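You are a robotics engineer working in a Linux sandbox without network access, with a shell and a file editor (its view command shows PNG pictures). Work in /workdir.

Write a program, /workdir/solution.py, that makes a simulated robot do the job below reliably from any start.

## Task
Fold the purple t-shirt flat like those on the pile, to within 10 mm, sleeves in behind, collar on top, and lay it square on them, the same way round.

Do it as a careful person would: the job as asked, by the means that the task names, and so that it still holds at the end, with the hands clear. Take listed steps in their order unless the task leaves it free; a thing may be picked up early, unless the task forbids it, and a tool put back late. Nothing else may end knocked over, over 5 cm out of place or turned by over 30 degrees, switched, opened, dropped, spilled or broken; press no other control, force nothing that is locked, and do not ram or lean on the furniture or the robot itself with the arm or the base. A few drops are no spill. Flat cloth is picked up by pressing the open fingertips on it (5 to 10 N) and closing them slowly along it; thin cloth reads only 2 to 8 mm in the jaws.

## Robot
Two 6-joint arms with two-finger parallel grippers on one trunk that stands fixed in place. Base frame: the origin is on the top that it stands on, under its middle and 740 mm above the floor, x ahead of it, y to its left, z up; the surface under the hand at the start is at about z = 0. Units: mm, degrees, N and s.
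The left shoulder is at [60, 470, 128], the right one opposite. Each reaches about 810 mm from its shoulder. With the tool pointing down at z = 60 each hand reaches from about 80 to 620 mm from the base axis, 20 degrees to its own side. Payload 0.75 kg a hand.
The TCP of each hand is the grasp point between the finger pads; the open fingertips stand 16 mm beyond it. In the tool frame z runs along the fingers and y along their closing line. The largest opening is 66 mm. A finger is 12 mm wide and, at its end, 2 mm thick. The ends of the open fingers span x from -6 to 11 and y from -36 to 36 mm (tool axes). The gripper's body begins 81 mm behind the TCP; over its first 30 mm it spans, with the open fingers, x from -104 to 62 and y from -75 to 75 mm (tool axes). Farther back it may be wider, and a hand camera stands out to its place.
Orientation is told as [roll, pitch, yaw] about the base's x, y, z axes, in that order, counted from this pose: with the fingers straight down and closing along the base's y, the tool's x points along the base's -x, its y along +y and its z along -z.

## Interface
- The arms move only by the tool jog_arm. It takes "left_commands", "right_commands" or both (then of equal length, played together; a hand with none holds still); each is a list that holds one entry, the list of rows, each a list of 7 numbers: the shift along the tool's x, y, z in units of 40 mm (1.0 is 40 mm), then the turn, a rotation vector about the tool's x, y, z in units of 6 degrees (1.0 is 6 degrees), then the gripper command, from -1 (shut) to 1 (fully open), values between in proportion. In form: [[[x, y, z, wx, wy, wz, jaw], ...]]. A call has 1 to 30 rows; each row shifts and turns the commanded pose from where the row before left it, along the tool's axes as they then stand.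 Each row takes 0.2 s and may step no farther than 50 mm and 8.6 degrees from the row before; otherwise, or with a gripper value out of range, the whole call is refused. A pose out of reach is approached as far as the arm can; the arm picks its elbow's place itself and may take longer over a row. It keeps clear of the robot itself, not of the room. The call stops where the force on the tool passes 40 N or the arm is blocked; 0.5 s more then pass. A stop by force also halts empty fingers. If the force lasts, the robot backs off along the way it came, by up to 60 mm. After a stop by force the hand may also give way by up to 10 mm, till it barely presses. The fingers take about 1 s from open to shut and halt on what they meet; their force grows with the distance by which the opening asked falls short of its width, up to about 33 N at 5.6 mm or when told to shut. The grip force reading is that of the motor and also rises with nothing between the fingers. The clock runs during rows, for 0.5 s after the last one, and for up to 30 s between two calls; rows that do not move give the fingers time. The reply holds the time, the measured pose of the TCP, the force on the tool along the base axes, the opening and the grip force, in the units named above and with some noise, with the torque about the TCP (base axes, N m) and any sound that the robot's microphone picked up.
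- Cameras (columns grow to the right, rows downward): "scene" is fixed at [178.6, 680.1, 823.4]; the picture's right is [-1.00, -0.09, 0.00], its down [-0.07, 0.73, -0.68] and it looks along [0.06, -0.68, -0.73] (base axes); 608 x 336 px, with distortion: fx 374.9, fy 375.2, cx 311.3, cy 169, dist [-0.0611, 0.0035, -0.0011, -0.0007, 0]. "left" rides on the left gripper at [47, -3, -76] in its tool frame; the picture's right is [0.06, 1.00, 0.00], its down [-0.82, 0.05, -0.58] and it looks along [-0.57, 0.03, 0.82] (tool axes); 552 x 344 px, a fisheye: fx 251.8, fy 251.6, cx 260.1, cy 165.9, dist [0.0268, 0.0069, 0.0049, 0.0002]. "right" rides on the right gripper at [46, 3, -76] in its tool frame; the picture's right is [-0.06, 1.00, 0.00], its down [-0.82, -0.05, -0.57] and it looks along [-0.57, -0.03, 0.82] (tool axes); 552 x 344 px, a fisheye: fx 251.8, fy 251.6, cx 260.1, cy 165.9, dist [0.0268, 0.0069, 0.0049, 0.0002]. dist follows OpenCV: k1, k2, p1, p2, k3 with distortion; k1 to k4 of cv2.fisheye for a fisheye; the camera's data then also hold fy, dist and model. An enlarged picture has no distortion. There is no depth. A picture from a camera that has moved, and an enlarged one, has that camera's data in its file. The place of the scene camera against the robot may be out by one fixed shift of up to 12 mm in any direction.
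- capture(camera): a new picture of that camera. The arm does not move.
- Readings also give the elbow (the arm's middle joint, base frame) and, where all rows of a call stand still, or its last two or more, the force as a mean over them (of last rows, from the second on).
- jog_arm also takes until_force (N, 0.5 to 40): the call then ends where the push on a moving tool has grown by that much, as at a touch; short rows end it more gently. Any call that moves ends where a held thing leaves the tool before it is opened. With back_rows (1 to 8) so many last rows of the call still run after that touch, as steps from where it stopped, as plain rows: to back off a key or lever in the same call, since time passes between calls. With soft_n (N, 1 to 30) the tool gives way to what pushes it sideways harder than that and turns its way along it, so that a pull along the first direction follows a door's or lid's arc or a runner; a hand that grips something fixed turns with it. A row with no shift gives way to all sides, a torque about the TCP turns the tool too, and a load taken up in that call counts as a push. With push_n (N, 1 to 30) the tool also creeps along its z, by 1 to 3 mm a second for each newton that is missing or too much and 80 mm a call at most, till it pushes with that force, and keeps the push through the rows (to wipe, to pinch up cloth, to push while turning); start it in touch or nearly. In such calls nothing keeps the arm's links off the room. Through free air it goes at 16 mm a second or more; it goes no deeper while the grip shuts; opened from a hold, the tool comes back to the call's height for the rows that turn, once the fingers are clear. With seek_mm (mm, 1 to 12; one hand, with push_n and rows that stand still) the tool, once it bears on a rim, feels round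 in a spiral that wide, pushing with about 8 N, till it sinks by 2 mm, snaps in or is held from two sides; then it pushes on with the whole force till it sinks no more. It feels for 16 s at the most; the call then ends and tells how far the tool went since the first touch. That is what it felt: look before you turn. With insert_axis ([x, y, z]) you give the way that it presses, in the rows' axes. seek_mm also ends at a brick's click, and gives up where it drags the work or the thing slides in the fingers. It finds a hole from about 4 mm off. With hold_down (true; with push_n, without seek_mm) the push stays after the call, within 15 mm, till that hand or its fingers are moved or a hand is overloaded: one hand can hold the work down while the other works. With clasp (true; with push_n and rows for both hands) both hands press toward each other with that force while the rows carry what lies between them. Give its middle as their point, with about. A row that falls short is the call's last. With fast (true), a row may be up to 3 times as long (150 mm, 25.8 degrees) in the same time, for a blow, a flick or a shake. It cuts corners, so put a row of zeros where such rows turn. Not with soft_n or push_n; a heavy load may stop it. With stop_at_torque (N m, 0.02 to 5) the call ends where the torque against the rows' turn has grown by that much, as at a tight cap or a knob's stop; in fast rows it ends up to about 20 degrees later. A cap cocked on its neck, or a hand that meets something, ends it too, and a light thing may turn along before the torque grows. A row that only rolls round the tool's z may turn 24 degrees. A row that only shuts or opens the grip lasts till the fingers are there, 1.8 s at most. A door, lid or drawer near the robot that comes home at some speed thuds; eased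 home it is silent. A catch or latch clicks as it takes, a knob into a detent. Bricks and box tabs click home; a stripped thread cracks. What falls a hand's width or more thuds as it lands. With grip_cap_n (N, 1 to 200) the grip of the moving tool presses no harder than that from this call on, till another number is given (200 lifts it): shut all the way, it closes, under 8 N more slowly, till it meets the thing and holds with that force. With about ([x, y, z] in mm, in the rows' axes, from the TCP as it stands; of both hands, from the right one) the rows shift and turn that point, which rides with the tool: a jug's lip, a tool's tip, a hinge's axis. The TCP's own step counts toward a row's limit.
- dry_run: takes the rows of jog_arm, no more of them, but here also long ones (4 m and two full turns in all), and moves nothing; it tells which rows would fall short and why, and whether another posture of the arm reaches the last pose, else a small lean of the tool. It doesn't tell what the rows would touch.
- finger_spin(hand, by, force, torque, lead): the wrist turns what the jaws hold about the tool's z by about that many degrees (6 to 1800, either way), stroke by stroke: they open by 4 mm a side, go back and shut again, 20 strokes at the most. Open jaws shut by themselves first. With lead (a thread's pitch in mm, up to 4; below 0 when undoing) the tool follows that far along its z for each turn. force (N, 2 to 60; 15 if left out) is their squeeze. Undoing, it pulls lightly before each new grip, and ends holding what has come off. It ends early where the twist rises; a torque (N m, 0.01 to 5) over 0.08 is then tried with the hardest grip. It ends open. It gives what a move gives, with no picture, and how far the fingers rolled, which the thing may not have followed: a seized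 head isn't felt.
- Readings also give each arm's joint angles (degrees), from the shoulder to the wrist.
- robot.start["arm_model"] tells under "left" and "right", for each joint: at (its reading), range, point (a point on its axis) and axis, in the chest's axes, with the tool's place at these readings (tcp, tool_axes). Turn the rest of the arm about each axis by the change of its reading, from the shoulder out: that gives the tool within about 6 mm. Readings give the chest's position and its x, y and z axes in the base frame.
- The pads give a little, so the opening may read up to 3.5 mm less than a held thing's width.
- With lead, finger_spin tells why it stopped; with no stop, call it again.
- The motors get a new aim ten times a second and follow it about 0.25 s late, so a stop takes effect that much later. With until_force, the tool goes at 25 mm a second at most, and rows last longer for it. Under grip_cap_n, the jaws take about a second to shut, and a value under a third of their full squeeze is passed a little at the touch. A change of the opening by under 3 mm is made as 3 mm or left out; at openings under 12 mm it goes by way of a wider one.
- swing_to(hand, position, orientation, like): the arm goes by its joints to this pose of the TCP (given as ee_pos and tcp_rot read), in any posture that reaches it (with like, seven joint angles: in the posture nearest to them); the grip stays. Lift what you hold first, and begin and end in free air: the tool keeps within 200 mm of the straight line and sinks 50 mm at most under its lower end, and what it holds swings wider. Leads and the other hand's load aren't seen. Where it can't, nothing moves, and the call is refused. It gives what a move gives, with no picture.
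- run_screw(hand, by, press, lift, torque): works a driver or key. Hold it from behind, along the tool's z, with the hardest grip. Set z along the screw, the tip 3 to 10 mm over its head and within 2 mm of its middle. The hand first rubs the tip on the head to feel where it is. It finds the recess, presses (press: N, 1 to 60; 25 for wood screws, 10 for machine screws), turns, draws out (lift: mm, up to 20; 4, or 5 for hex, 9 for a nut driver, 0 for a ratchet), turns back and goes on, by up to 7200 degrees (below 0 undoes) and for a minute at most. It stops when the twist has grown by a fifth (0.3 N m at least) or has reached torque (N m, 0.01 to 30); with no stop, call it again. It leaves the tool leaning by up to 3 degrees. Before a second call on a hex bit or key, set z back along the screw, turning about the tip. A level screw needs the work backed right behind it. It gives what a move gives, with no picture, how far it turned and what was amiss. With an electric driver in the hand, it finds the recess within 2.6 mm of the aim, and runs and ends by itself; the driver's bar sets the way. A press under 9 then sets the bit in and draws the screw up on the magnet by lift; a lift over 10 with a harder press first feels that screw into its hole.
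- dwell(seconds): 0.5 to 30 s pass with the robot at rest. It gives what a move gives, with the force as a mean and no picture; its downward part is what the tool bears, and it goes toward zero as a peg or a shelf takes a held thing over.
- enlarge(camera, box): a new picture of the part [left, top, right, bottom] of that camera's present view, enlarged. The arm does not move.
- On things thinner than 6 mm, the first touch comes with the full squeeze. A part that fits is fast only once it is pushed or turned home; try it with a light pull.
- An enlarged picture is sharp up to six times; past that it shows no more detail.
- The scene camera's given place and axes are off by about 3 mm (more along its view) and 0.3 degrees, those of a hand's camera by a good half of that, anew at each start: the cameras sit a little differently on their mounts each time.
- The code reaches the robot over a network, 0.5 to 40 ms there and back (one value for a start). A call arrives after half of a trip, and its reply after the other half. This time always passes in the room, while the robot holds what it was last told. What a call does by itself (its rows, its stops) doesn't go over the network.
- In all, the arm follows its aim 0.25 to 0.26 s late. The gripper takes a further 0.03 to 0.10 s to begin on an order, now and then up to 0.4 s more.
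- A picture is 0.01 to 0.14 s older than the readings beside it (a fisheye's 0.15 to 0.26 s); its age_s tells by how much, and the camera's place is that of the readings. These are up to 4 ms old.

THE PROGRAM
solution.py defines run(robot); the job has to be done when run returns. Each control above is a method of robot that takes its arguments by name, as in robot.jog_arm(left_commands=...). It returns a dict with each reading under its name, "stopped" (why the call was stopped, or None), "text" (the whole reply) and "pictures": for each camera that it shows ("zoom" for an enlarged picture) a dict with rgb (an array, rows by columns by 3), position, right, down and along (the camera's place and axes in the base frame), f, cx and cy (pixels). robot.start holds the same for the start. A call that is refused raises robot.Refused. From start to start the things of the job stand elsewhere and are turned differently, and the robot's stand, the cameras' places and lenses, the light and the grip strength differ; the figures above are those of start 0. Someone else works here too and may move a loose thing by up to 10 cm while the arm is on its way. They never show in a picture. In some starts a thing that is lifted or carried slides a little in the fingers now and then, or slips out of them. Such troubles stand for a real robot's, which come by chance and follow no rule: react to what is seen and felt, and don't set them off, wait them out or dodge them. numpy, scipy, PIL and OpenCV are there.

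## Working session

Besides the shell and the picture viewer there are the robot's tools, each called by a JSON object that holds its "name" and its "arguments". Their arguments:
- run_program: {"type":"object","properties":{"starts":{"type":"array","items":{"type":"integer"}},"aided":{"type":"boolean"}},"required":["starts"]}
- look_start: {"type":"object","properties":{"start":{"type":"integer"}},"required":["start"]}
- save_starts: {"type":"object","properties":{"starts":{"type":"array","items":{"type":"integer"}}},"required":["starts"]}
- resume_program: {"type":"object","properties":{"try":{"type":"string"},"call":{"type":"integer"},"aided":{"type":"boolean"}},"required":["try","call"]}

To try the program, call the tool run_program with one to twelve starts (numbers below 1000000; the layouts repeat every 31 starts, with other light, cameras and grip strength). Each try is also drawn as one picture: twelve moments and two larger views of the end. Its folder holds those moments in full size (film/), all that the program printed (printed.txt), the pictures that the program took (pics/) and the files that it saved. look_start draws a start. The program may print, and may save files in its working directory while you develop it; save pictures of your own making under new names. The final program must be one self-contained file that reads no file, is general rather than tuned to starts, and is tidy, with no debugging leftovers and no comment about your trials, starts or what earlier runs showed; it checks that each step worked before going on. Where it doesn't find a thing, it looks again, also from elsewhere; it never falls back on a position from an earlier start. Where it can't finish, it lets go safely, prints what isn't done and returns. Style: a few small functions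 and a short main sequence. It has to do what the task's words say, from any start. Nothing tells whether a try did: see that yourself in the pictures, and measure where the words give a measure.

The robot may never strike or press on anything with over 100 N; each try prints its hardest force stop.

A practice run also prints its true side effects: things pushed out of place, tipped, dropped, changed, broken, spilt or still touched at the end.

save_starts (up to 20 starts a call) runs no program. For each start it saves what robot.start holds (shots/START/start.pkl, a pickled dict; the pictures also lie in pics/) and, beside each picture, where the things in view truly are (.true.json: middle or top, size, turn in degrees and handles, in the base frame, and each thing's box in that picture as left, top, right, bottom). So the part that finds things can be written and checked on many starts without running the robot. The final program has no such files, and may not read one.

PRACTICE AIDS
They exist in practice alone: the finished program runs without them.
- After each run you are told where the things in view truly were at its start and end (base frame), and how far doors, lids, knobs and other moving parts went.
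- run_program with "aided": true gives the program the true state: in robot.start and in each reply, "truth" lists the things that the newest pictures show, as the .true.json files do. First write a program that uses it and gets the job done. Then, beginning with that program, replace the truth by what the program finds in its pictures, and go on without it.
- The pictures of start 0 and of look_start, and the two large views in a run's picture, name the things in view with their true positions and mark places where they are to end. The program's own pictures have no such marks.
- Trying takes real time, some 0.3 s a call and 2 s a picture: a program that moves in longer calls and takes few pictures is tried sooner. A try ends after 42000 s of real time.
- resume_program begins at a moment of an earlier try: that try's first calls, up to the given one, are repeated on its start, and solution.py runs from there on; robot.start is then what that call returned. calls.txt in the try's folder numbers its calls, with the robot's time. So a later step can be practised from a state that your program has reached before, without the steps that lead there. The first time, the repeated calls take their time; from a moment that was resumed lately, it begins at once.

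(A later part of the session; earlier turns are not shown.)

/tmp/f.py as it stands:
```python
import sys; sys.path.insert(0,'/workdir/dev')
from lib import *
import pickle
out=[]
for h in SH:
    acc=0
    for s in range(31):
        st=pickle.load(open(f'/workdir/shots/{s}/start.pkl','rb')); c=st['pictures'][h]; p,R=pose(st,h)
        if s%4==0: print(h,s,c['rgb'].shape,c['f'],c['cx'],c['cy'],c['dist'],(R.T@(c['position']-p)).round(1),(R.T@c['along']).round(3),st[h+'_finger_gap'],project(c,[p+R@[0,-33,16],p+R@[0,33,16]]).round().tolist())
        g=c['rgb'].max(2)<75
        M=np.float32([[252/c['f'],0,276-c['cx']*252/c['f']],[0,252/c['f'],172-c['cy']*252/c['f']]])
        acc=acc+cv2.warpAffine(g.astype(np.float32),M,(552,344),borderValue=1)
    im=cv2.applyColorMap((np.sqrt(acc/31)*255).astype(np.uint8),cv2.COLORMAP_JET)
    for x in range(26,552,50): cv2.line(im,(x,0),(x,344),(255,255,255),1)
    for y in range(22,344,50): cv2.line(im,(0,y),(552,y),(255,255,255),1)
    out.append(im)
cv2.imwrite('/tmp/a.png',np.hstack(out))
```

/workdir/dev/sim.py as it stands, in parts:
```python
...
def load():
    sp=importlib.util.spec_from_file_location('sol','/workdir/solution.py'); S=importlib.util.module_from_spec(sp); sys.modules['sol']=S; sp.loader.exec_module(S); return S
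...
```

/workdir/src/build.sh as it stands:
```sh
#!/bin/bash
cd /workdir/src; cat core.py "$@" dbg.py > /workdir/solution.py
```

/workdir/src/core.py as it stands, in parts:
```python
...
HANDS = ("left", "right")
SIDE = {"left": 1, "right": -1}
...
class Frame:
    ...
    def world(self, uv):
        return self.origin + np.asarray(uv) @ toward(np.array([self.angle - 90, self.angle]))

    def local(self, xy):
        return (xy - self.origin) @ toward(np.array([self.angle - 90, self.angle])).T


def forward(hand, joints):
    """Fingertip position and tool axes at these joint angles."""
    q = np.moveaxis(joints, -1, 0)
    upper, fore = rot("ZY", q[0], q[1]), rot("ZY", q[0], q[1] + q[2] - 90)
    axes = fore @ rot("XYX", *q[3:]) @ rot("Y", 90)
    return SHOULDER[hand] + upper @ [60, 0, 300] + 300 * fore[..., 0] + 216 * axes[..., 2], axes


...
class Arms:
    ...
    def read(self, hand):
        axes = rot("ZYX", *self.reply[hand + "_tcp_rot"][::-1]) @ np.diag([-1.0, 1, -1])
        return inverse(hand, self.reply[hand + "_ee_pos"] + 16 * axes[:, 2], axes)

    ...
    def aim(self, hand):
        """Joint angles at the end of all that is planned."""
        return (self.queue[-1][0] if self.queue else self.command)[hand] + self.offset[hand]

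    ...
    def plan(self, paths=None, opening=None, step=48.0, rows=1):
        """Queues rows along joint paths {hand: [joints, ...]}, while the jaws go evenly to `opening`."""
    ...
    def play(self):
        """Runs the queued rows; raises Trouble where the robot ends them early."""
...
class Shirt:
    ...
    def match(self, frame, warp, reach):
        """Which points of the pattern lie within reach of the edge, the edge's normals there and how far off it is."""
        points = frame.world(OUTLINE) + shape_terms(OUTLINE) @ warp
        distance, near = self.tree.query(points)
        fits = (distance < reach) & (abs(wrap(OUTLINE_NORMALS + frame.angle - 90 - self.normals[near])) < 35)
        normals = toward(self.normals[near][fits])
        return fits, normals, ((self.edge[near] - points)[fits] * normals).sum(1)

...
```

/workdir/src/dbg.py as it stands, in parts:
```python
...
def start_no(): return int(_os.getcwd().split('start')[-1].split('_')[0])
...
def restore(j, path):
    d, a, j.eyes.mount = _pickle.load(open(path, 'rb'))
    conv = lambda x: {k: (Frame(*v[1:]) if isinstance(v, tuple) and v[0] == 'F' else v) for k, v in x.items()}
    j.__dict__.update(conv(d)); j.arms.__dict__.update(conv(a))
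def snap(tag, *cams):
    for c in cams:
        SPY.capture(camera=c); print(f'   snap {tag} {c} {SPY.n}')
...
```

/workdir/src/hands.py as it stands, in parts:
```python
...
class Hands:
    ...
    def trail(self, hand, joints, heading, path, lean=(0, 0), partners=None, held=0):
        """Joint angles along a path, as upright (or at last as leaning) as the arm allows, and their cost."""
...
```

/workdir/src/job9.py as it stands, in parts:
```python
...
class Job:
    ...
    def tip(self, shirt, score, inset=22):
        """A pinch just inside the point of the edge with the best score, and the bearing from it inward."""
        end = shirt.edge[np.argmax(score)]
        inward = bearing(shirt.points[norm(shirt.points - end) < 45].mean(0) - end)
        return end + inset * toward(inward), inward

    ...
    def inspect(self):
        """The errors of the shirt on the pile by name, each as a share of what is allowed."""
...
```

```bash
cd /workdir/dev; cat charts.py | head -40; for s in 2 3 11 12 20 21 24; do echo $s $(ls ../runs/018_start$s | grep "^c[0-9]" | sed 's/.pkl//' | tr '\n' ' ' | sed 's/.*\(c[0-9]*_end.*heap\)/\1/'); done
```

```text
"""charts.py RUN scale ncol [x0,x1,y0,y1] start:pattern ...  -> /tmp/a.png (x up, y left)"""
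import sys,glob,pickle,numpy as np,cv2,os,re
run=sys.argv[1]; sc=float(sys.argv[2]); nc=int(sys.argv[3]); win=sys.argv[4]; ims=[]
for a in sys.argv[5:]:
    s,pat=(a.split(':')+['*'])[:2]; r=run
    if '/' in s: r,s=s.split('/')
    d=f'/workdir/runs/{r}_start{s}' if r!='m' else f'/tmp/m_start{s}'
    fs=[f for f in sorted(glob.glob(d+'/c[0-9]*.pkl')) if pat=='*' or re.search(pat,os.path.basename(f)[1:-4])]
    if os.environ.get('LAST'): fs=fs[-int(os.environ['LAST']):]
    for f in fs:
        c=pickle.load(open(f,'rb')); H,W=c['seen'].shape; cell=c.get('cell',2.)
        if win=='all': x0,y0=c['corner']; x1,y1=x0+H*cell,y0+W*cell
        elif win[0]=='c':
            R=float(win[1:]); m=np.concatenate([np.reshape(l,(-1,2)) for l in c['lines']]) if c['lines'] else np.array([c['corner']+np.array([H,W])*cell/2]); m=(m.min(0)+m.max(0))/2; x0,x1,y0,y1=m[0]-R,m[0]+R,m[1]-R,m[1]+R
        else: x0,x1,y0,y1=map(float,win.split(','))
        h,w=int((x1-x0)*sc),int((y1-y0)*sc)
        M=np.float32([[-1/sc/cell,0,(y1-c['corner'][1])/cell],[0,-1/sc/cell,(x1-c['corner'][0])/cell]])
        src=c['rgb'][:,:,::-1]
        if sc*cell<0.8: src=cv2.GaussianBlur(src,(0,0),0.35/(sc*cell))
        im=cv2.warpAffine(src,M,(w,h),flags=cv2.WARP_INVERSE_MAP|cv2.INTER_LINEAR)
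        g=float(os.environ.get('GAM',0.8)); im=(255*(im/255.)**g).astype(np.uint8)
        px=lambda p:np.c_[(y1-np.atleast_2d(p)[:,1])*sc,(x1-np.atleast_2d(p)[:,0])*sc].round().astype(np.int32)
        if not os.environ.get('NOL'):
            for l in c['lines']: cv2.polylines(im,[px(l)],True,(0,200,0),1)
        for m in c['marks']: cv2.drawMarker(im,tuple(px(m)[0]),(0,255,255),0,9)
        if not os.environ.get('NOG'):
            log=open(d+'/log.txt').read().split('== chart '+os.path.basename(f)[1:-4])[1].split('== chart')[0]
            for g in re.findall(r"'(left|right)': \(array\(\[\s*(-?\d+)\.,\s*(-?\d+)\.\]\), (-?\d+)",log):
                p=np.array(g[1:3],float); e=np.array([np.cos(np.radians(float(g[3]))),np.sin(np.radians(float(g[3])))])
                col=(0,255,255) if g[0]=='left' else (255,0,255); cv2.line(im,tuple(px(p)[0]),tuple(px(p+35*e)[0]),col,1); cv2.circle(im,tuple(px(p)[0]),3,col,1)
        t=c['truth']
        if t and not os.environ.get('NOT'):
            for k,p in enumerate(t['own_corners']+[t['neck']]): cv2.circle(im,tuple(px(p)[0]),2,[(0,0,255),(0,128,255),(255,255,0),(0,255,0),(255,255,255)][k],-1)
        if c['pile'] and os.environ.get('PILE'):
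            p=c['pile']; a=np.radians(p['yaw']); R=np.array([[np.cos(a),np.sin(a)],[-np.sin(a),np.cos(a)]])
            cv2.polylines(im,[px(np.array([[1,1],[1,-1],[-1,-1],[-1,1]])*[94.5,114.5]@R+p['centre'][:2])],True,(0,0,255),1)
        n=f"{s} {os.path.basename(f)[1:-4]}"+(f" z{t['top_z']:.0f}" if t else '')
        cv2.putText(im,n,(2,11),0,0.4,(0,0,0),3); cv2.putText(im,n,(2,11),0,0.4,(0,255,255),1); ims.append(im)
    if os.environ.get('ROW'):
        while len(ims)%nc: ims.append(np.zeros_like(ims[0]))
2 c23_end c24_heap c25_loosen c26_rope c27_corners c28_rope c29_corners c30_shoulders c31_smooth c32_shoulders
3 c17_end c18_heap c19_loosen c20_rope c21_corners c22_rope c23_corners c24_shoulders c25_smooth c26_sleeve c27_corner c28_sleeve c29_corner c30_half c31_pile c32_end
11 c20_end c21_heap c22_loosen c23_rope c24_corners c25_rope c26_corners c27_rope c28_loosen c29_rope c30_corners
12 c16_end c17_heap c18_loosen c19_rope c20_corners c21_rope c22_corners c23_rope c24_corners c25_rope c26_heap c27_loosen c28_rope c29_corners
20 c21_end c22_heap c23_loosen c24_rope c25_corners c26_rope c27_loosen c28_rope c29_corners c30_shoulders c31_smooth c32_shoulders c33_smooth c34_corner c35_sleeve c36_corner c37_sleeve c38_half c39_pile c40_end
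21 c17_end c18_heap c19_loosen c20_rope c21_corners c22_rope c23_loosen c24_rope c25_corners c26_rope c27_corners c28_hem c29_rope c30_loosen c31_rope c32_corners c33_rope c34_corners
24 c21_end c22_heap c23_loosen c24_rope c25_corners c26_rope c27_loosen c28_rope c29_loosen c30_rope c31_corners c32_rope c33_corners
```

```bash
cd /workdir/dev; ROW=1 NOL=1 python3 charts.py 018 0.29 10 "60,620,-100,520" "2:^(2[4-9]|3)" "3:^(1[89]|2[0-5])" "11:^(2[1-9]|3)" "12:^(1[7-9]|2[0-6])" "20:^(2[2-9]|3[01])" "21:^(1[89]|2[0-7])" "24:^(2[2-9]|3[01])" "26:^(0[2-9]|1[01])" "14:^(0[2-9]|1[01])" "14:^(1[2-9]|2[01])"
```

```text
(no output)
```

View /tmp/a.png

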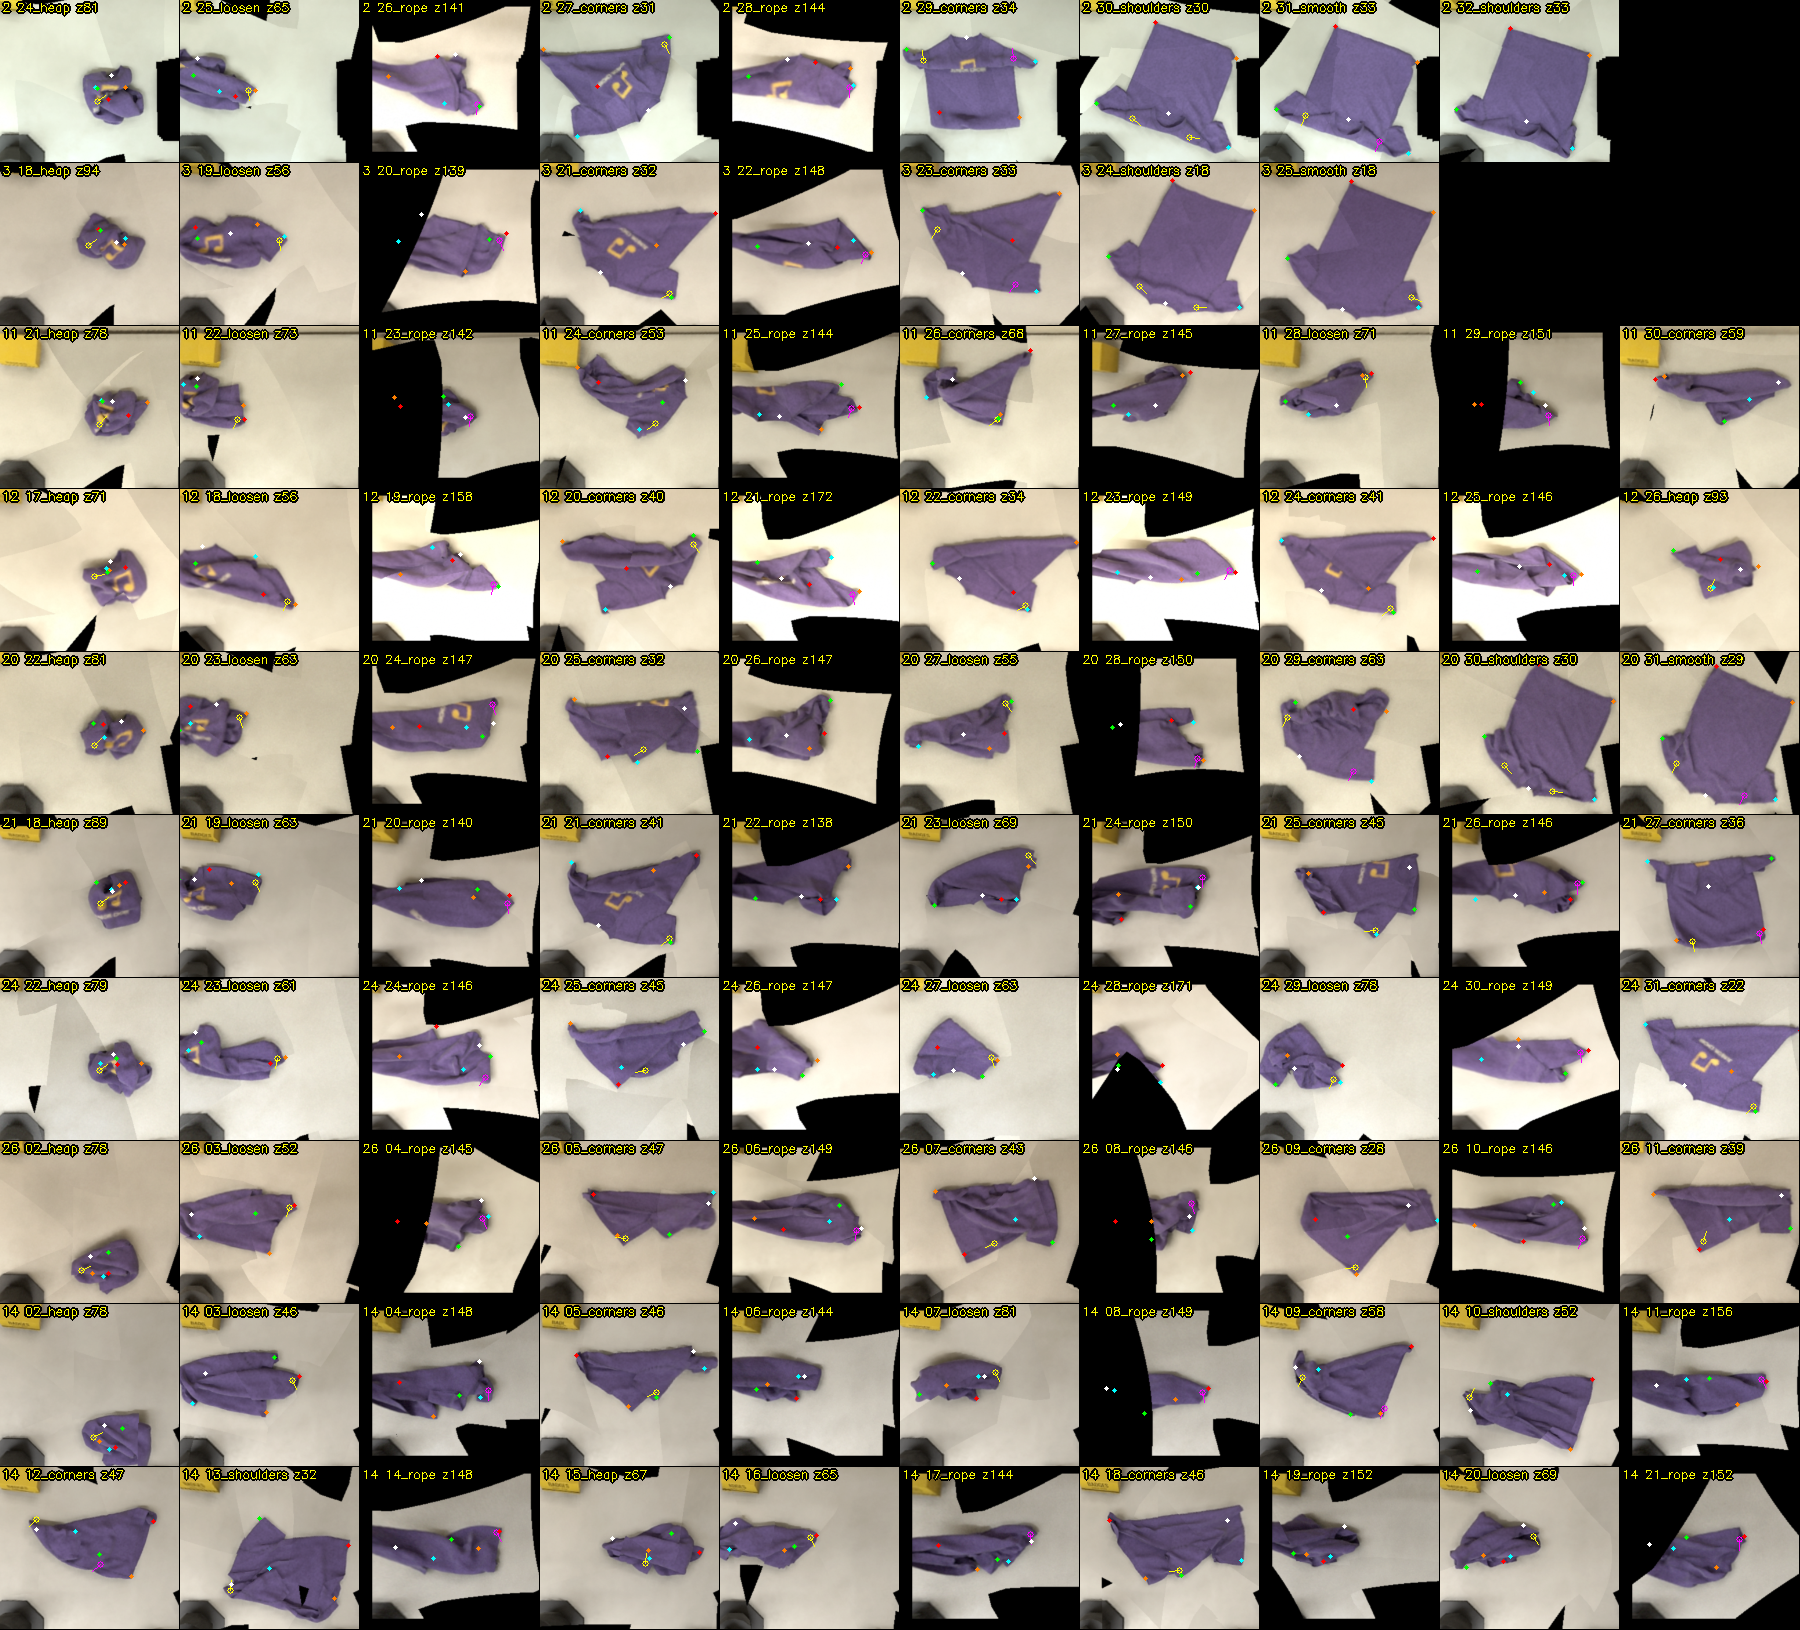

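```bash
cd /workdir/src; for f in x1 x2 x3 x4; do echo "## $f"; cat $f.py; done; grep -n "def pat" -A22 job7.py job6.py job5.py | head -60; grep -A3 "chart 22_corners" ../runs/018_start12/log.txt | cut -c1-250; cat ../dev/dry.py
```

```text
## x1

def job(robot):
    arms = Arms(robot); eyes = Eyes(arms)
    pics = []
    for hand in HANDS:
        side = np.sign(SHOULDER[hand][1])
        pics += eyes.cover(hand, at_height(grid(np.linspace(0, 520, 7), side * np.linspace(0, 460, 6)), 0), (450, 620))
    chart = eyes.chart(pics, (-500, -650), (1260, 1300), 50); show(chart, 'first')
    spots = chart.prints(); print('spots', spots)
    mark = np.append(spots[0], 50)
    for i in range(2):
        mark, mis = eyes.calibrate(mark); print('CAL', mark, round(mis, 2), arms.offset, robot.thing('folded'))
    show(eyes.chart(pics, (-500, -650), (1260, 1300), 3), 'second')
    hand = 'right' if mark[1] < 0 else 'left'
    p = eyes.cover(hand, mark + at_height(grid([-130, 0, 130], [-130, 0, 130]), 0), (300, 450))
    show(eyes.chart(p, mark[:2] - 200, (400, 400), mark[2]), 'pile')
    for hand in HANDS:
        p = eyes.cover(hand, at_height(grid(np.linspace(80, 560, 7), np.linspace(-80, 440, 7)), 0), (450, 620)); print(hand, len(p), [q.joints for q in p])
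        show(eyes.chart(p, (-100, -400), (860, 1050), 3), hand)
## x2


def job(robot):
    V.update(uin=18, din=34, over=0, dstroke=10, tuin=20, tin=38, cant=7, tz=20, twide=4, tlean=20, tstroke=10)
    print(V)
    j, shirt = resumed(robot, "018", "13")
    shirt = j.retry(j.fold_down, shirt)
    side_views(j, shirt.points.mean(0), 10, "side")
    j.retry(j.carry_over, shirt)
    print("ERRORS", {k: round(float(v), 2) for k, v in j.inspect().items()})
    side_views(j, j.arms.pile.origin, j.arms.pile_top + 10, "side")
## x3


def pat(j, hand, side, v, start, end, opening=56):
    arms, pile, top = j.arms, j.arms.pile, j.arms.pile_top
    way = [(start, 130), (start, 40), (start, -8), (104, -6), (98, 3), (end, 3), (end + 8, 6), (start, 25), (start, 130)]
    path = np.array([[*pile.world([side * u, v]), top + z, 0] for u, z in way])
    options = [(*j.hands.trail(hand, arms.aim(hand), pile.angle + s, path), s) for s in (-90, 90)]
    trail = min(options, key=lambda o: o[1])[0]
    arms.plan(arms.others_away({hand: trail[:1]}), {hand: opening}); arms.plan({hand: trail[1:2]}); arms.plan(rows=1); arms.play()
    lag = arms.command[hand] - arms.read(hand)
    arms.plan({hand: [q + lag for q in trail[2:6]]}, step=14); arms.plan(rows=1); arms.play()
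    print("pat tip", pile.local(arms.tip(hand)[:2]), arms.tip(hand)[2] - top)
    snap("pat", hand)
    arms.plan({hand: [q + lag for q in trail[6:8]]}, step=20); arms.plan({hand: trail[8:]}); arms.play()


def job(robot):
    n = start_no()
    robot.start = dict(robot.start, pictures=_pickle.load(open(f"/workdir/shots/{n}/start.pkl", "rb"))["pictures"])
    j = Job(robot); restore(j, "/workdir/runs/018_start12/s266.state")
    for what in ((-1, 45, 135, 84), (1, 60, 125, 84), (-1, 45, 135, 76)):
        pat(j, "right", *what)
        j.inspect()
    side_views(j, j.arms.pile.origin, j.arms.pile_top + 10, "side")
## x4


def job(robot):
    j, shirt = resumed(robot, "018", "13")
    for (u, v, du, ease) in ((66, 190, -26, 3), (-48, 190, -22, 3), (58, 345, -18, 3), (-48, 345, -18, 3), (40, 345, 18, 3)):
        j.hands.slide("left", shirt.place([u, v]), shirt.place([u + du, v]), ease)
        new = j.look_bench("slide", shirt)
        new.frame, new.warp = shirt.frame, shirt.warp
        print("profile", (u, v, du), [[round(side * new.covered(side * np.arange(270), [v])[-1, 0]) for v in (20, 80, 150, 215, 280, 340, 385)] for side in (-1, 1)])
== chart 22_corners after call 356 {'centre': [375.0, 174.0, 8.0], 'top_z': 34.0, 'own_corners': [[266.0, 131.0, 7.0], [437.0, -88.0, 12.0], [206.0, 81.0, 10.0], [366.0, 410.0, 3.0]], 'lies_open': 0.51, 'neck': [312.0, 316.0, 3.0]}
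shirt 2 [551.1  14.9] angle 130 shear -4 area 72496.0 neck 0.90 sh 1.00 0.00 hem 0.06 sides 0.86 0.00 all 0.41 sleeves 0.91 0.00 False
touch 33 {'left': (array([220.,  88.]), 121, array([345., 405., 125.,   0.]), array([-13., -10., 118.,   0.,  72., 136.]))}
#357 touch<pinch<carry<drag_out t=648.0 dt=3.9 real=2 | l p=[223, 78, 56] F=[1, -1, 2] gap=60.5
"""dry.py START RUN CHART: run the resumed experiment on the kinematic stand-in"""
import sys,os,pickle,glob,numpy as np,sim,lib
from lib import A,Ro,R0,SH
n,run,ch=int(sys.argv[1]),sys.argv[2],sys.argv[3]
os.system(f'rm -rf /tmp/m_start{n}'); os.makedirs(f'/tmp/m_start{n}'); os.chdir(f'/tmp/m_start{n}')
os.environ['FLAT']='1'; S=sim.load(); m=sim.Sim(n,S); m.shapes=m.clip(*eval(os.environ.get("CLIP","-92,92")))
c=pickle.load(open(glob.glob(f'/workdir/runs/{run}_start{n}/c{ch}_*.pkl')[0],'rb')); d,a,_=pickle.load(open(f"/workdir/runs/{run}_start{n}/s{c['call']}.state",'rb'))
for h in SH:
    t,R=S.forward(h,a['command'][h]); m.P[h]=[t-16*R[:,2],R]; m.d[h]=a['offset'][h]
m.start=dict(m.jog_arm(),truth=m.start['truth']); m.start['pictures']=m.r['pictures']; S.run(m)
```

```bash
cd /workdir/src; cat > x6.py <<'E'


def squeeze(j, v, end, opening=56, across=True, z=4):
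    arms, pile, top = j.arms, j.arms.pile, j.arms.pile_top
    way = [(150, 130), (135, 40), (132, -4), (108, -2), (100, z), (end, z), (end + 12, z + 2), (125, 25), (150, 130)]
    paths = {h: np.array([[*pile.world([-SIDE[h] * u, v]), top + z, 0] for u, z in way]) for h in HANDS}
    trails = {}
    for h, other in (HANDS, HANDS[::-1]):
        options = [j.hands.trail(h, arms.aim(h), pile.angle + s + 90 * across, paths[h], partners=paths[other]) for s in (0, 180)]
        trails[h], cost = min(options, key=lambda o: o[1])
        print(h, cost, trails[h][5], forward(h, trails[h][5])[1][:, 2])
    arms.plan({h: trails[h][:1] for h in HANDS}, dict.fromkeys(HANDS, opening)); arms.plan({h: trails[h][1:2] for h in HANDS}); arms.plan(rows=1); arms.play()
    lag = {h: arms.command[h] - arms.read(h) for h in HANDS}
    arms.plan({h: [q + lag[h] for q in trails[h][2:6]] for h in HANDS}, step=14); arms.plan(rows=1); arms.play()
    print("pat tips", [(pile.local(arms.tip(h)[:2]), round(arms.tip(h)[2] - top)) for h in HANDS])
    snap("pat", *HANDS)
    arms.plan({h: [q + lag[h] for q in trails[h][6:8]] for h in HANDS}, step=20); arms.plan({h: trails[h][8:] for h in HANDS}); arms.play()


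def job(robot):
    n = start_no()
    robot.start = dict(robot.start, pictures=_pickle.load(open(f"/workdir/shots/{n}/start.pkl", "rb"))["pictures"])
    j = Job(robot); restore(j, "/workdir/runs/018_start12/s266.state")
    for v in (15, 60, -50):
        squeeze(j, v, 82)
    j.inspect()
    for v in (-60, 0, 60):
        squeeze(j, v, 72, 0, False)
    j.inspect()
E
./build.sh hands.py job9.py x6.py; cd ../dev; python3 dry.py 12 018 16; grep -v "^#" /tmp/m_start12/log.txt | cut -c1-200 | head -40
```

```text
Sat Jan  2 21:54:20 2027
left 275.24843198150546 [-71.6  48.8  47.1 -11.9  54.1  -1.3] [ 0.  -0.5 -0.8]
right 24.56618563081806 [ 29.9  -7.  127.2   0.   59.9  95.9] [-0. -0. -1.]
pat tips [(array([-82. ,  15.1]), 4), (array([82. , 14.9]), 4)]
   snap pat left 3
   snap pat right 4
left 23.697241814817936 [-73.5  50.   43.7   9.6  58.9 -10.5] [ 0.3 -0.4 -0.9]
right 0.6496927811152772 [ 29.1   0.8 118.    0.   61.2  95. ] [ 0. -0. -1.]
pat tips [(array([-82.,  60.]), 4), (array([82. , 60.1]), 4)]
   snap pat left 8
   snap pat right 9
left 30.128798422594397 [-80.9  50.6  44.    3.4  52.5 -16.2] [ 0.1 -0.5 -0.8]
right 1.114627739948312 [ 31.7 -19.4 139.    0.   60.3  97.6] [-0. -0. -1.]
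pat tips [(array([-82.1, -50.1]), 4), (array([ 82. , -49.9]), 4)]
   snap pat left 13
   snap pat right 14
== chart 01_end after call 32 {'centre': [107.0, 166.0, 30.0], 'top_z': 78.0, 'own_corners': [[80.0, 190.0, 2.0], [111.0, 240.0, 2.0], [79.0, 213.0, 23.0], [139.0, 153.0, 1.0]], 'lies_open': 0.21, 'ne
JUDGE size [191.3 230.4] off [-1.3 -1. ] fill 0.971 print [[3.0, -3.0, 0.0], [4.0, -2.0, 0.0], [4.0, -4.0, 0.0]]
left 378.7193770002553 [-78.4  49.   50.2 -11.2  42.   83.3] [-0.  -0.6 -0.8]
right 22.777887036396216 [ 16.6 -19.6 141.5  19.9  62.7 162.6] [-0.1  0.3 -1. ]
pat tips [(array([-71.9, -60. ]), 4), (array([ 72.1, -60. ]), 4)]
   snap pat left 35
   snap pat right 36
left 26.414273137809243 [-75.8  50.3  44.6  -0.1  52.1  80.2] [ 0.1 -0.5 -0.8]
right 15.491132423902126 [ 18.2  -8.1 130.6  20.2  61.7 163.8] [-0.1  0.3 -1. ]
pat tips [(array([-72.,  -0.]), 4), (array([72. ,  0.1]), 4)]
   snap pat left 40
   snap pat right 41
left 24.577440634930436 [-69.7  48.   49.   -4.4  50.3  88. ] [ 0.1 -0.5 -0.8]
right 18.57973617725241 [ 17.8   7.5 112.8  21.1  71.6 164.9] [-0.3  0.3 -0.9]
pat tips [(array([-71.9,  60. ]), 4), (array([72., 60.]), 4)]
   snap pat left 45
   snap pat right 46
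== chart 02_end after call 64 {'centre': [107.0, 166.0, 30.0], 'top_z': 78.0, 'own_corners': [[80.0, 190.0, 2.0], [111.0, 240.0, 2.0], [79.0, 213.0, 23.0], [139.0, 153.0, 1.0]], 'lies_open': 0.21, 'ne
JUDGE size [190.2 231.8] off [-2.  -1.1] fill 0.966 print [[2.0, -3.0, -1.0], [3.0, -2.0, -1.0], [3.0, -4.0, -1.0]]
END Sat Jan  2 21:54:23 2027
```

{"name": "resume_program", "arguments": {"try": "018_start12", "call": 266, "aided": true}}

```text
start 12: the program ran to its end; ended at 578 s after 64 calls; force stops 0; side effects: none; picture: runs/024_start12/film.png
truly, at the start (base frame, mm): purple choir t-shirt middle [107.0, 166.0, 30.0], its own corners (two of the hem, then the upper outer ends) [[80.0, 190.0, 2.0], [111.0, 240.0, 2.0], [79.0, 213.0, 23.0], [139.0, 153.0, 1.0]], the middle of its top edge [163.0, 211.0, 3.0], 21% lying open; music book middle [557.0, -403.0, 24.0], turned -1.0 degrees; music book middle [558.0, -403.0, 8.0], turned -1.0 degrees; folded purple t-shirt middle [257.0, -259.0, 52.0], turned -67.0 degrees; folded purple t-shirt middle [256.0, -263.0, 31.0], turned -66.0 degrees; folded purple t-shirt middle [264.0, -264.0, 10.0], turned -69.0 degrees; stock box middle [630.0, 500.0, 28.0], turned -95.0 degrees
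truly, at the end (base frame, mm): purple choir t-shirt middle [242.0, -288.0, 77.0], its own corners (two of the hem, then the upper outer ends) [[247.0, -168.0, 20.0], [302.0, -258.0, 70.0], [293.0, -249.0, 67.0], [275.0, -274.0, 70.0]], the middle of its top edge [363.0, -248.0, 69.0], 29% lying open; folded purple t-shirt middle [248.0, -286.0, 52.0], turned -65.0 degrees; folded purple t-shirt middle [255.0, -274.0, 31.0], turned -66.0 degrees; folded purple t-shirt middle [263.0, -274.0, 10.0], turned -69.0 degrees; music book middle [557.0, -403.0, 24.0], turned -1.0 degrees; music book middle [558.0, -403.0, 8.0], turned -1.0 degrees; stock box middle [630.0, 500.0, 28.0], turned -95.0 degrees
```

```bash
cd /workdir/dev; cut -c1-230 ../runs/024_start12/log.txt | grep -v "take<\|snap" | head -60; python3 hull.py 024 018/12 024/12 2>&1 | sed 's/cams.*neck/neck/' | grep -v "dz -30\|dz 7"
```

```text
Sat Jan  2 22:21:09 2027
left 275.24843198150546 [-71.6  48.8  47.1 -11.9  54.1  -1.3] [ 0.  -0.5 -0.8]
right 24.56618563081806 [ 29.9  -7.  127.2   0.   59.9  95.9] [-0. -0. -1.]
#1 squeeze<<module> t=475.8 dt=5.9 real=4 | l p=[213, -132, 110] F=[-2, 8, -2] gap=56.3 | r p=[333, -378, 115] F=[3, 2, 0] gap=56.3
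#2 squeeze<<module> t=478.7 dt=2.9 real=35 | l p=[227, -185, 83] F=[-3, 7, 1] gap=56.3 | r p=[305, -338, 85] F=[-1, -2, 0] gap=56.3
pat tips [(array([-81.8,  10.5]), 7), (array([86.6, 11.7]), 7)]
#5 squeeze<<module> t=480.7 dt=2.0 real=26 | l p=[202, -123, 190] F=[1, 0, -2] gap=56.3 | r p=[331, -397, 206] F=[0, 1, -2] gap=56.3
left 23.697241814817936 [-73.5  50.   43.7   9.6  58.9 -10.5] [ 0.3 -0.4 -0.9]
right 0.6496927811152772 [ 29.1   0.8 118.    0.   61.2  95. ] [ 0. -0. -1.]
#6 squeeze<<module> t=482.6 dt=1.9 real=1 | l p=[252, -120, 118] F=[0, 4, 0] gap=56.3 | r p=[367, -367, 123] F=[1, 0, 1] gap=56.3
#7 squeeze<<module> t=484.9 dt=2.3 real=14 | l p=[264, -165, 78] F=[-5, 13, 0] gap=56.3 | r p=[349, -320, 79] F=[1, -3, 1] gap=56.0
pat tips [(array([-86.5,  58.8]), -1), (array([88.1, 59.9]), 1)]
#10 squeeze<<module> t=486.9 dt=2.0 real=13 | l p=[247, -107, 193] F=[4, -10, 3] gap=56.3 | r p=[374, -376, 205] F=[-1, 0, -1] gap=55.6
left 30.128798422594397 [-80.9  50.6  44.    3.4  52.5 -16.2] [ 0.1 -0.5 -0.8]
right 1.114627739948312 [ 31.7 -19.4 139.    0.   60.3  97.6] [-0. -0. -1.]
#11 squeeze<<module> t=488.9 dt=2.0 real=1 | l p=[150, -160, 112] F=[-2, 10, -1] gap=56.3 | r p=[268, -409, 124] F=[0, 0, 1] gap=55.6
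#12 squeeze<<module> t=491.3 dt=2.4 real=15 | l p=[160, -208, 77] F=[-2, 9, 0] gap=56.3 | r p=[247, -365, 79] F=[-1, -1, -1] gap=55.6
pat tips [(array([-85.3, -55.2]), -1), (array([ 87.3, -52.3]), 1)]
#15 squeeze<<module> t=493.1 dt=1.8 real=14 | l p=[146, -147, 191] F=[1, -9, 1] gap=56.3 | r p=[272, -421, 208] F=[0, 1, -2] gap=55.6
== chart 01_end after call 32 {'centre': [242.0, -282.0, 77.0], 'top_z': 110.0, 'own_corners': [[257.0, -158.0, 25.0], [306.0, -258.0, 70.0], [298.0, -248.0, 67.0], [278.0, -271.0, 70.0]], 'lies_open': 0.3, 'neck': [365.0, -258.0,
JUDGE no print 6396
left 378.7193770002553 [-78.4  49.   50.2 -11.2  42.   83.3] [-0.  -0.6 -0.8]
right 22.777887036396216 [ 16.6 -19.6 141.5  19.9  62.7 162.6] [-0.1  0.3 -1. ]
#33 squeeze<<module> t=529.2 dt=6.0 real=4 | l p=[136, -165, 114] F=[0, 9, -2] gap=0.0 | r p=[260, -416, 120] F=[3, 2, 1] gap=0.0
#34 squeeze<<module> t=531.8 dt=2.6 real=10 | l p=[163, -221, 78] F=[-1, 1, 0] gap=0.0 | r p=[234, -362, 80] F=[-2, -1, 0] gap=0.0
pat tips [(array([-70.9, -61.2]), 2), (array([ 74.6, -60.8]), 3)]
#37 squeeze<<module> t=533.8 dt=2.0 real=13 | l p=[132, -155, 194] F=[1, -10, 2] gap=0.0 | r p=[261, -429, 204] F=[0, -1, -2] gap=0.0
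left 26.414273137809243 [-75.8  50.3  44.6  -0.1  52.1  80.2] [ 0.1 -0.5 -0.8]
right 15.491132423902126 [ 18.2  -8.1 130.6  20.2  61.7 163.8] [-0.1  0.3 -1. ]
#38 squeeze<<module> t=535.7 dt=1.9 real=1 | l p=[194, -145, 114] F=[-3, 10, -2] gap=0.0 | r p=[313, -393, 121] F=[1, 0, 2] gap=0.0
#39 squeeze<<module> t=538.0 dt=2.3 real=12 | l p=[216, -198, 87] F=[0, 0, 2] gap=0.0 | r p=[286, -336, 78] F=[-3, -2, 0] gap=0.0
pat tips [(array([-72.7,  -0.6]), 9), (array([72.6, -3.4]), 2)]
#42 squeeze<<module> t=540.1 dt=2.1 real=17 | l p=[191, -129, 187] F=[1, -1, -2] gap=0.0 | r p=[318, -403, 204] F=[1, 0, -2] gap=0.0
left 24.577440634930436 [-69.7  48.   49.   -4.4  50.3  88. ] [ 0.1 -0.5 -0.8]
right 18.57973617725241 [ 17.8   7.5 112.8  21.1  71.6 164.9] [-0.3  0.3 -0.9]
#43 squeeze<<module> t=542.0 dt=1.9 real=4 | l p=[252, -118, 122] F=[0, -1, 2] gap=0.0 | r p=[369, -371, 121] F=[1, 0, 2] gap=0.0
#44 squeeze<<module> t=544.6 dt=2.6 real=14 | l p=[268, -168, 74] F=[-7, 18, 9] gap=0.0 | r p=[358, -339, 74] F=[4, -16, 0] gap=0.0
pat tips [(array([-80.8,  57.6]), -4), (array([104.1,  59.5]), -1)]
#47 squeeze<<module> t=546.8 dt=2.2 real=15 | l p=[248, -109, 192] F=[3, -9, 1] gap=0.0 | r p=[370, -381, 202] F=[0, 0, -2] gap=0.0
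== chart 02_end after call 64 {'centre': [242.0, -288.0, 77.0], 'top_z': 111.0, 'own_corners': [[247.0, -168.0, 20.0], [302.0, -258.0, 70.0], [293.0, -249.0, 67.0], [275.0, -274.0, 70.0]], 'lies_open': 0.29, 'neck': [363.0, -248.0
JUDGE no print 6431
END Sat Jan  2 22:25:44 2027
12 16 neck [ 33. 111.] 2.0
   dz 0 u [-114.  103.] v [-116.  115.] size [217. 233.] fill 0.60
   dz 13 u [-101.  102.] v [-114.  107.] size [205. 222.] fill 0.65
   dz 22 u [-92. 102.] v [-109.  101.] size [195. 212.] fill 0.66
   dz 32 u [-83.  93.] v [-103.   93.] size [177. 197.] fill 0.64
12 01 neck [42. 99.] 2.0
   dz 0 u [-98. 118.] v [-132.  104.] size [217. 237.] fill 0.51
   dz 13 u [-86. 111.] v [-131.   93.] size [198. 225.] fill 0.57
   dz 22 u [-78. 103.] v [-124.   84.] size [182. 209.] fill 0.60
   dz 32 u [-71.  93.] v [-118.   73.] size [166. 193.] fill 0.59
12 02 neck [ 32. 101.] 7.0
   dz 0 u [-91. 103.] v [-135.  104.] size [194. 240.] fill 0.57
   dz 13 u [-80. 103.] v [-132.  104.] size [184. 237.] fill 0.59
   dz 22 u [-73. 106.] v [-128.   93.] size [180. 222.] fill 0.54
   dz 32 u [-65. 106.] v [-120.   81.] size [172. 202.] fill 0.51
```

View /tmp/a.png

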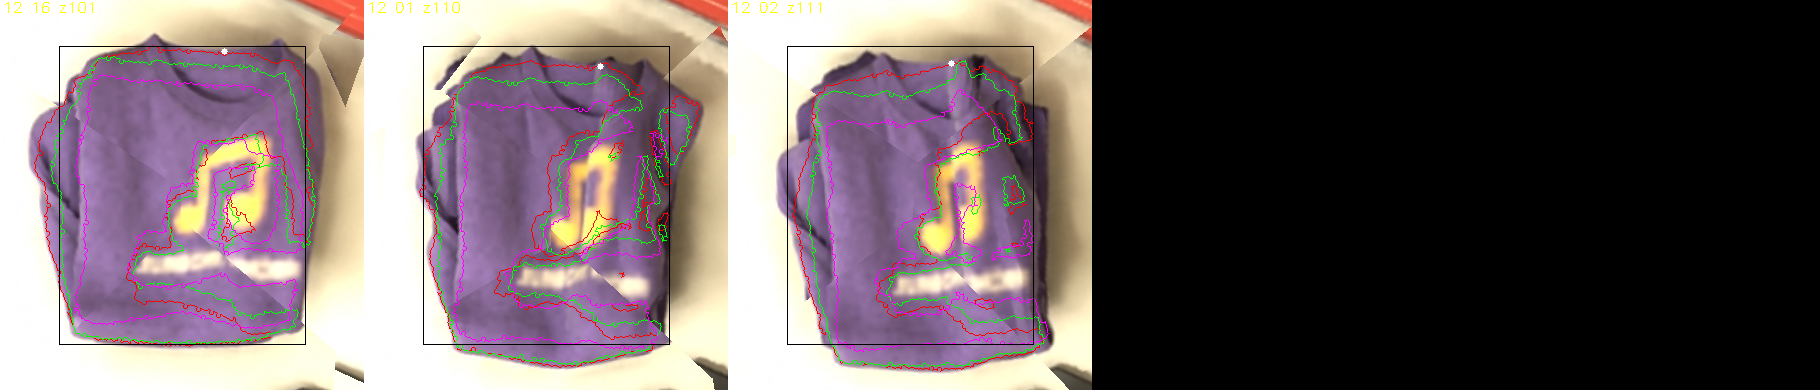

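```bash
cd /workdir/dev; cat > pm.py <<'E'
import sys,glob,re,numpy as np
R=[]
for run in sys.argv[1:]:
  for d in sorted(glob.glob(f'/workdir/runs/{run}_start*')):
    for l in open(d+'/log.txt'):
        m=re.match(r"pile Frame\(origin=array\(\[(.*?)\]\), angle=np.float64\((.*?)\)\) \[(.*?)\] \[(.*?)\] (\{.*\})",l)
        if m:
            o=np.array(eval(m[1])); a=float(m[2]); s=np.array(m[3].split(),float); mk=np.array(m[4].split(),float); t=eval(m[5])
            e=o-t['centre'][:2]; A=np.radians(a); loc=[e@[np.sin(A),-np.cos(A)],e@[np.cos(A),np.sin(A)]]
            R.append([*loc,(a-t['yaw']-90+180)%360-180,*s,mk[2]]); print(d[14:],np.round(R[-1],1))
print(np.mean(R,0).round(1),np.std(R,0).round(1))
E
python3 pm.py 018
```

```text
018_start0 [ 2.000e-01 -3.900e+00  1.200e+00  1.870e+02  2.287e+02  5.680e+01]
018_start0 [  0.   -2.6   1.6 188.2 230.5  56.8]
018_start1 [  3.   -4.2   0.8 189.3 229.8  58.5]
018_start1 [  2.9  -2.6   1.3 189.  229.1  58.5]
018_start1 [  4.3  -2.8   0.9 191.9 234.6  58.5]
018_start11 [  5.1  -7.5   3.2 189.5 233.1  60.6]
018_start11 [  3.3  -4.4   2.1 190.  230.1  60.6]
018_start12 [ -1.8  -1.3   0.9 187.3 232.1  59.5]
018_start12 [  1.5  -0.    1.1 192.6 232.3  59.5]
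018_start14 [ -1.8  -7.1   0.7 188.2 232.2  58.4]
018_start2 [ 1.400e+00 -1.600e+00 -2.000e-01  1.919e+02  2.337e+02  5.640e+01]
018_start2 [ 2.100e+00 -0.000e+00 -2.000e-01  1.894e+02  2.357e+02  5.640e+01]
018_start20 [ -1.7   1.4   2.3 188.8 231.3  59. ]
018_start20 [ -1.5   5.    2.2 191.7 234.8  59. ]
018_start20 [ -0.4   5.5   2.6 190.3 233.6  59. ]
018_start21 [  1.6 -12.7   1.1 193.  232.7  61.9]
018_start21 [  1.7 -10.4   1.  193.1 234.3  61.9]
018_start24 [ 3.100e+00 -1.000e-01  3.300e+00  1.938e+02  2.325e+02  5.890e+01]
018_start24 [  1.5   2.    3.8 190.5 232.6  58.9]
018_start26 [  1.2  -7.4   0.7 190.2 231.1  59.2]
018_start26 [  0.5  -6.4   1.  189.2 230.1  59.2]
018_start27 [ -3.4  -1.9   2.3 187.4 233.6  60.8]
018_start27 [ -3.   -2.2   1.7 189.8 235.8  60.8]
018_start3 [  4.6  -7.4   1.1 187.4 230.5  60. ]
018_start3 [  4.7  -7.2   2.4 190.8 231.   60. ]
018_start3 [  8.1  -5.1   2.3 197.3 230.8  60. ]
[  1.4  -3.3   1.6 190.3 232.2  59.2] [2.7 4.3 1.  2.3 1.9 1.5]
```

```bash
cd /workdir/dev; cat > pm2.py <<'E'
import sys,glob,re,numpy as np,pickle
np.set_printoptions(suppress=True,linewidth=200)
R=[]
for run in sys.argv[1:]:
  for f in sorted(glob.glob(f'/workdir/runs/{run}_start*/c*_pile.pkl')):
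    c=pickle.load(open(f,'rb')); t=c['pile']; A=np.radians(t['yaw']+90); M=np.array([[np.sin(A),-np.cos(A)],[np.cos(A),np.sin(A)]])
    if len(c['marks'])<3: continue
    m=(np.array(c['marks'])[:,:2]-t['centre'][:2])@M.T; r=(c['lines'][0].mean(0)-t['centre'][:2])@M.T
    d=m[2]-m[1]; e=m[0]-m[1:].mean(0)
    R.append([*m.ravel(),*(m.mean(0)),*r,*(r-m.mean(0)),np.degrees(np.arctan2(d[1],d[0])),np.degrees(np.arctan2(-e[0],e[1]))])
print(len(R)); print(np.mean(R,0).round(1)); print(np.std(R,0).round(1))
E
python3 pm2.py 016 017 018
```

```text
65
[  0.4 -18.4 -37.9 -75.4  38.1 -73.6   0.2 -55.8   0.8  -3.3   0.6  52.5   1.4  -0.2]
[2.4 4.8 3.5 4.  3.7 4.2 3.  4.2 2.8 4.1 3.1 1.4 0.9 2.3]
```

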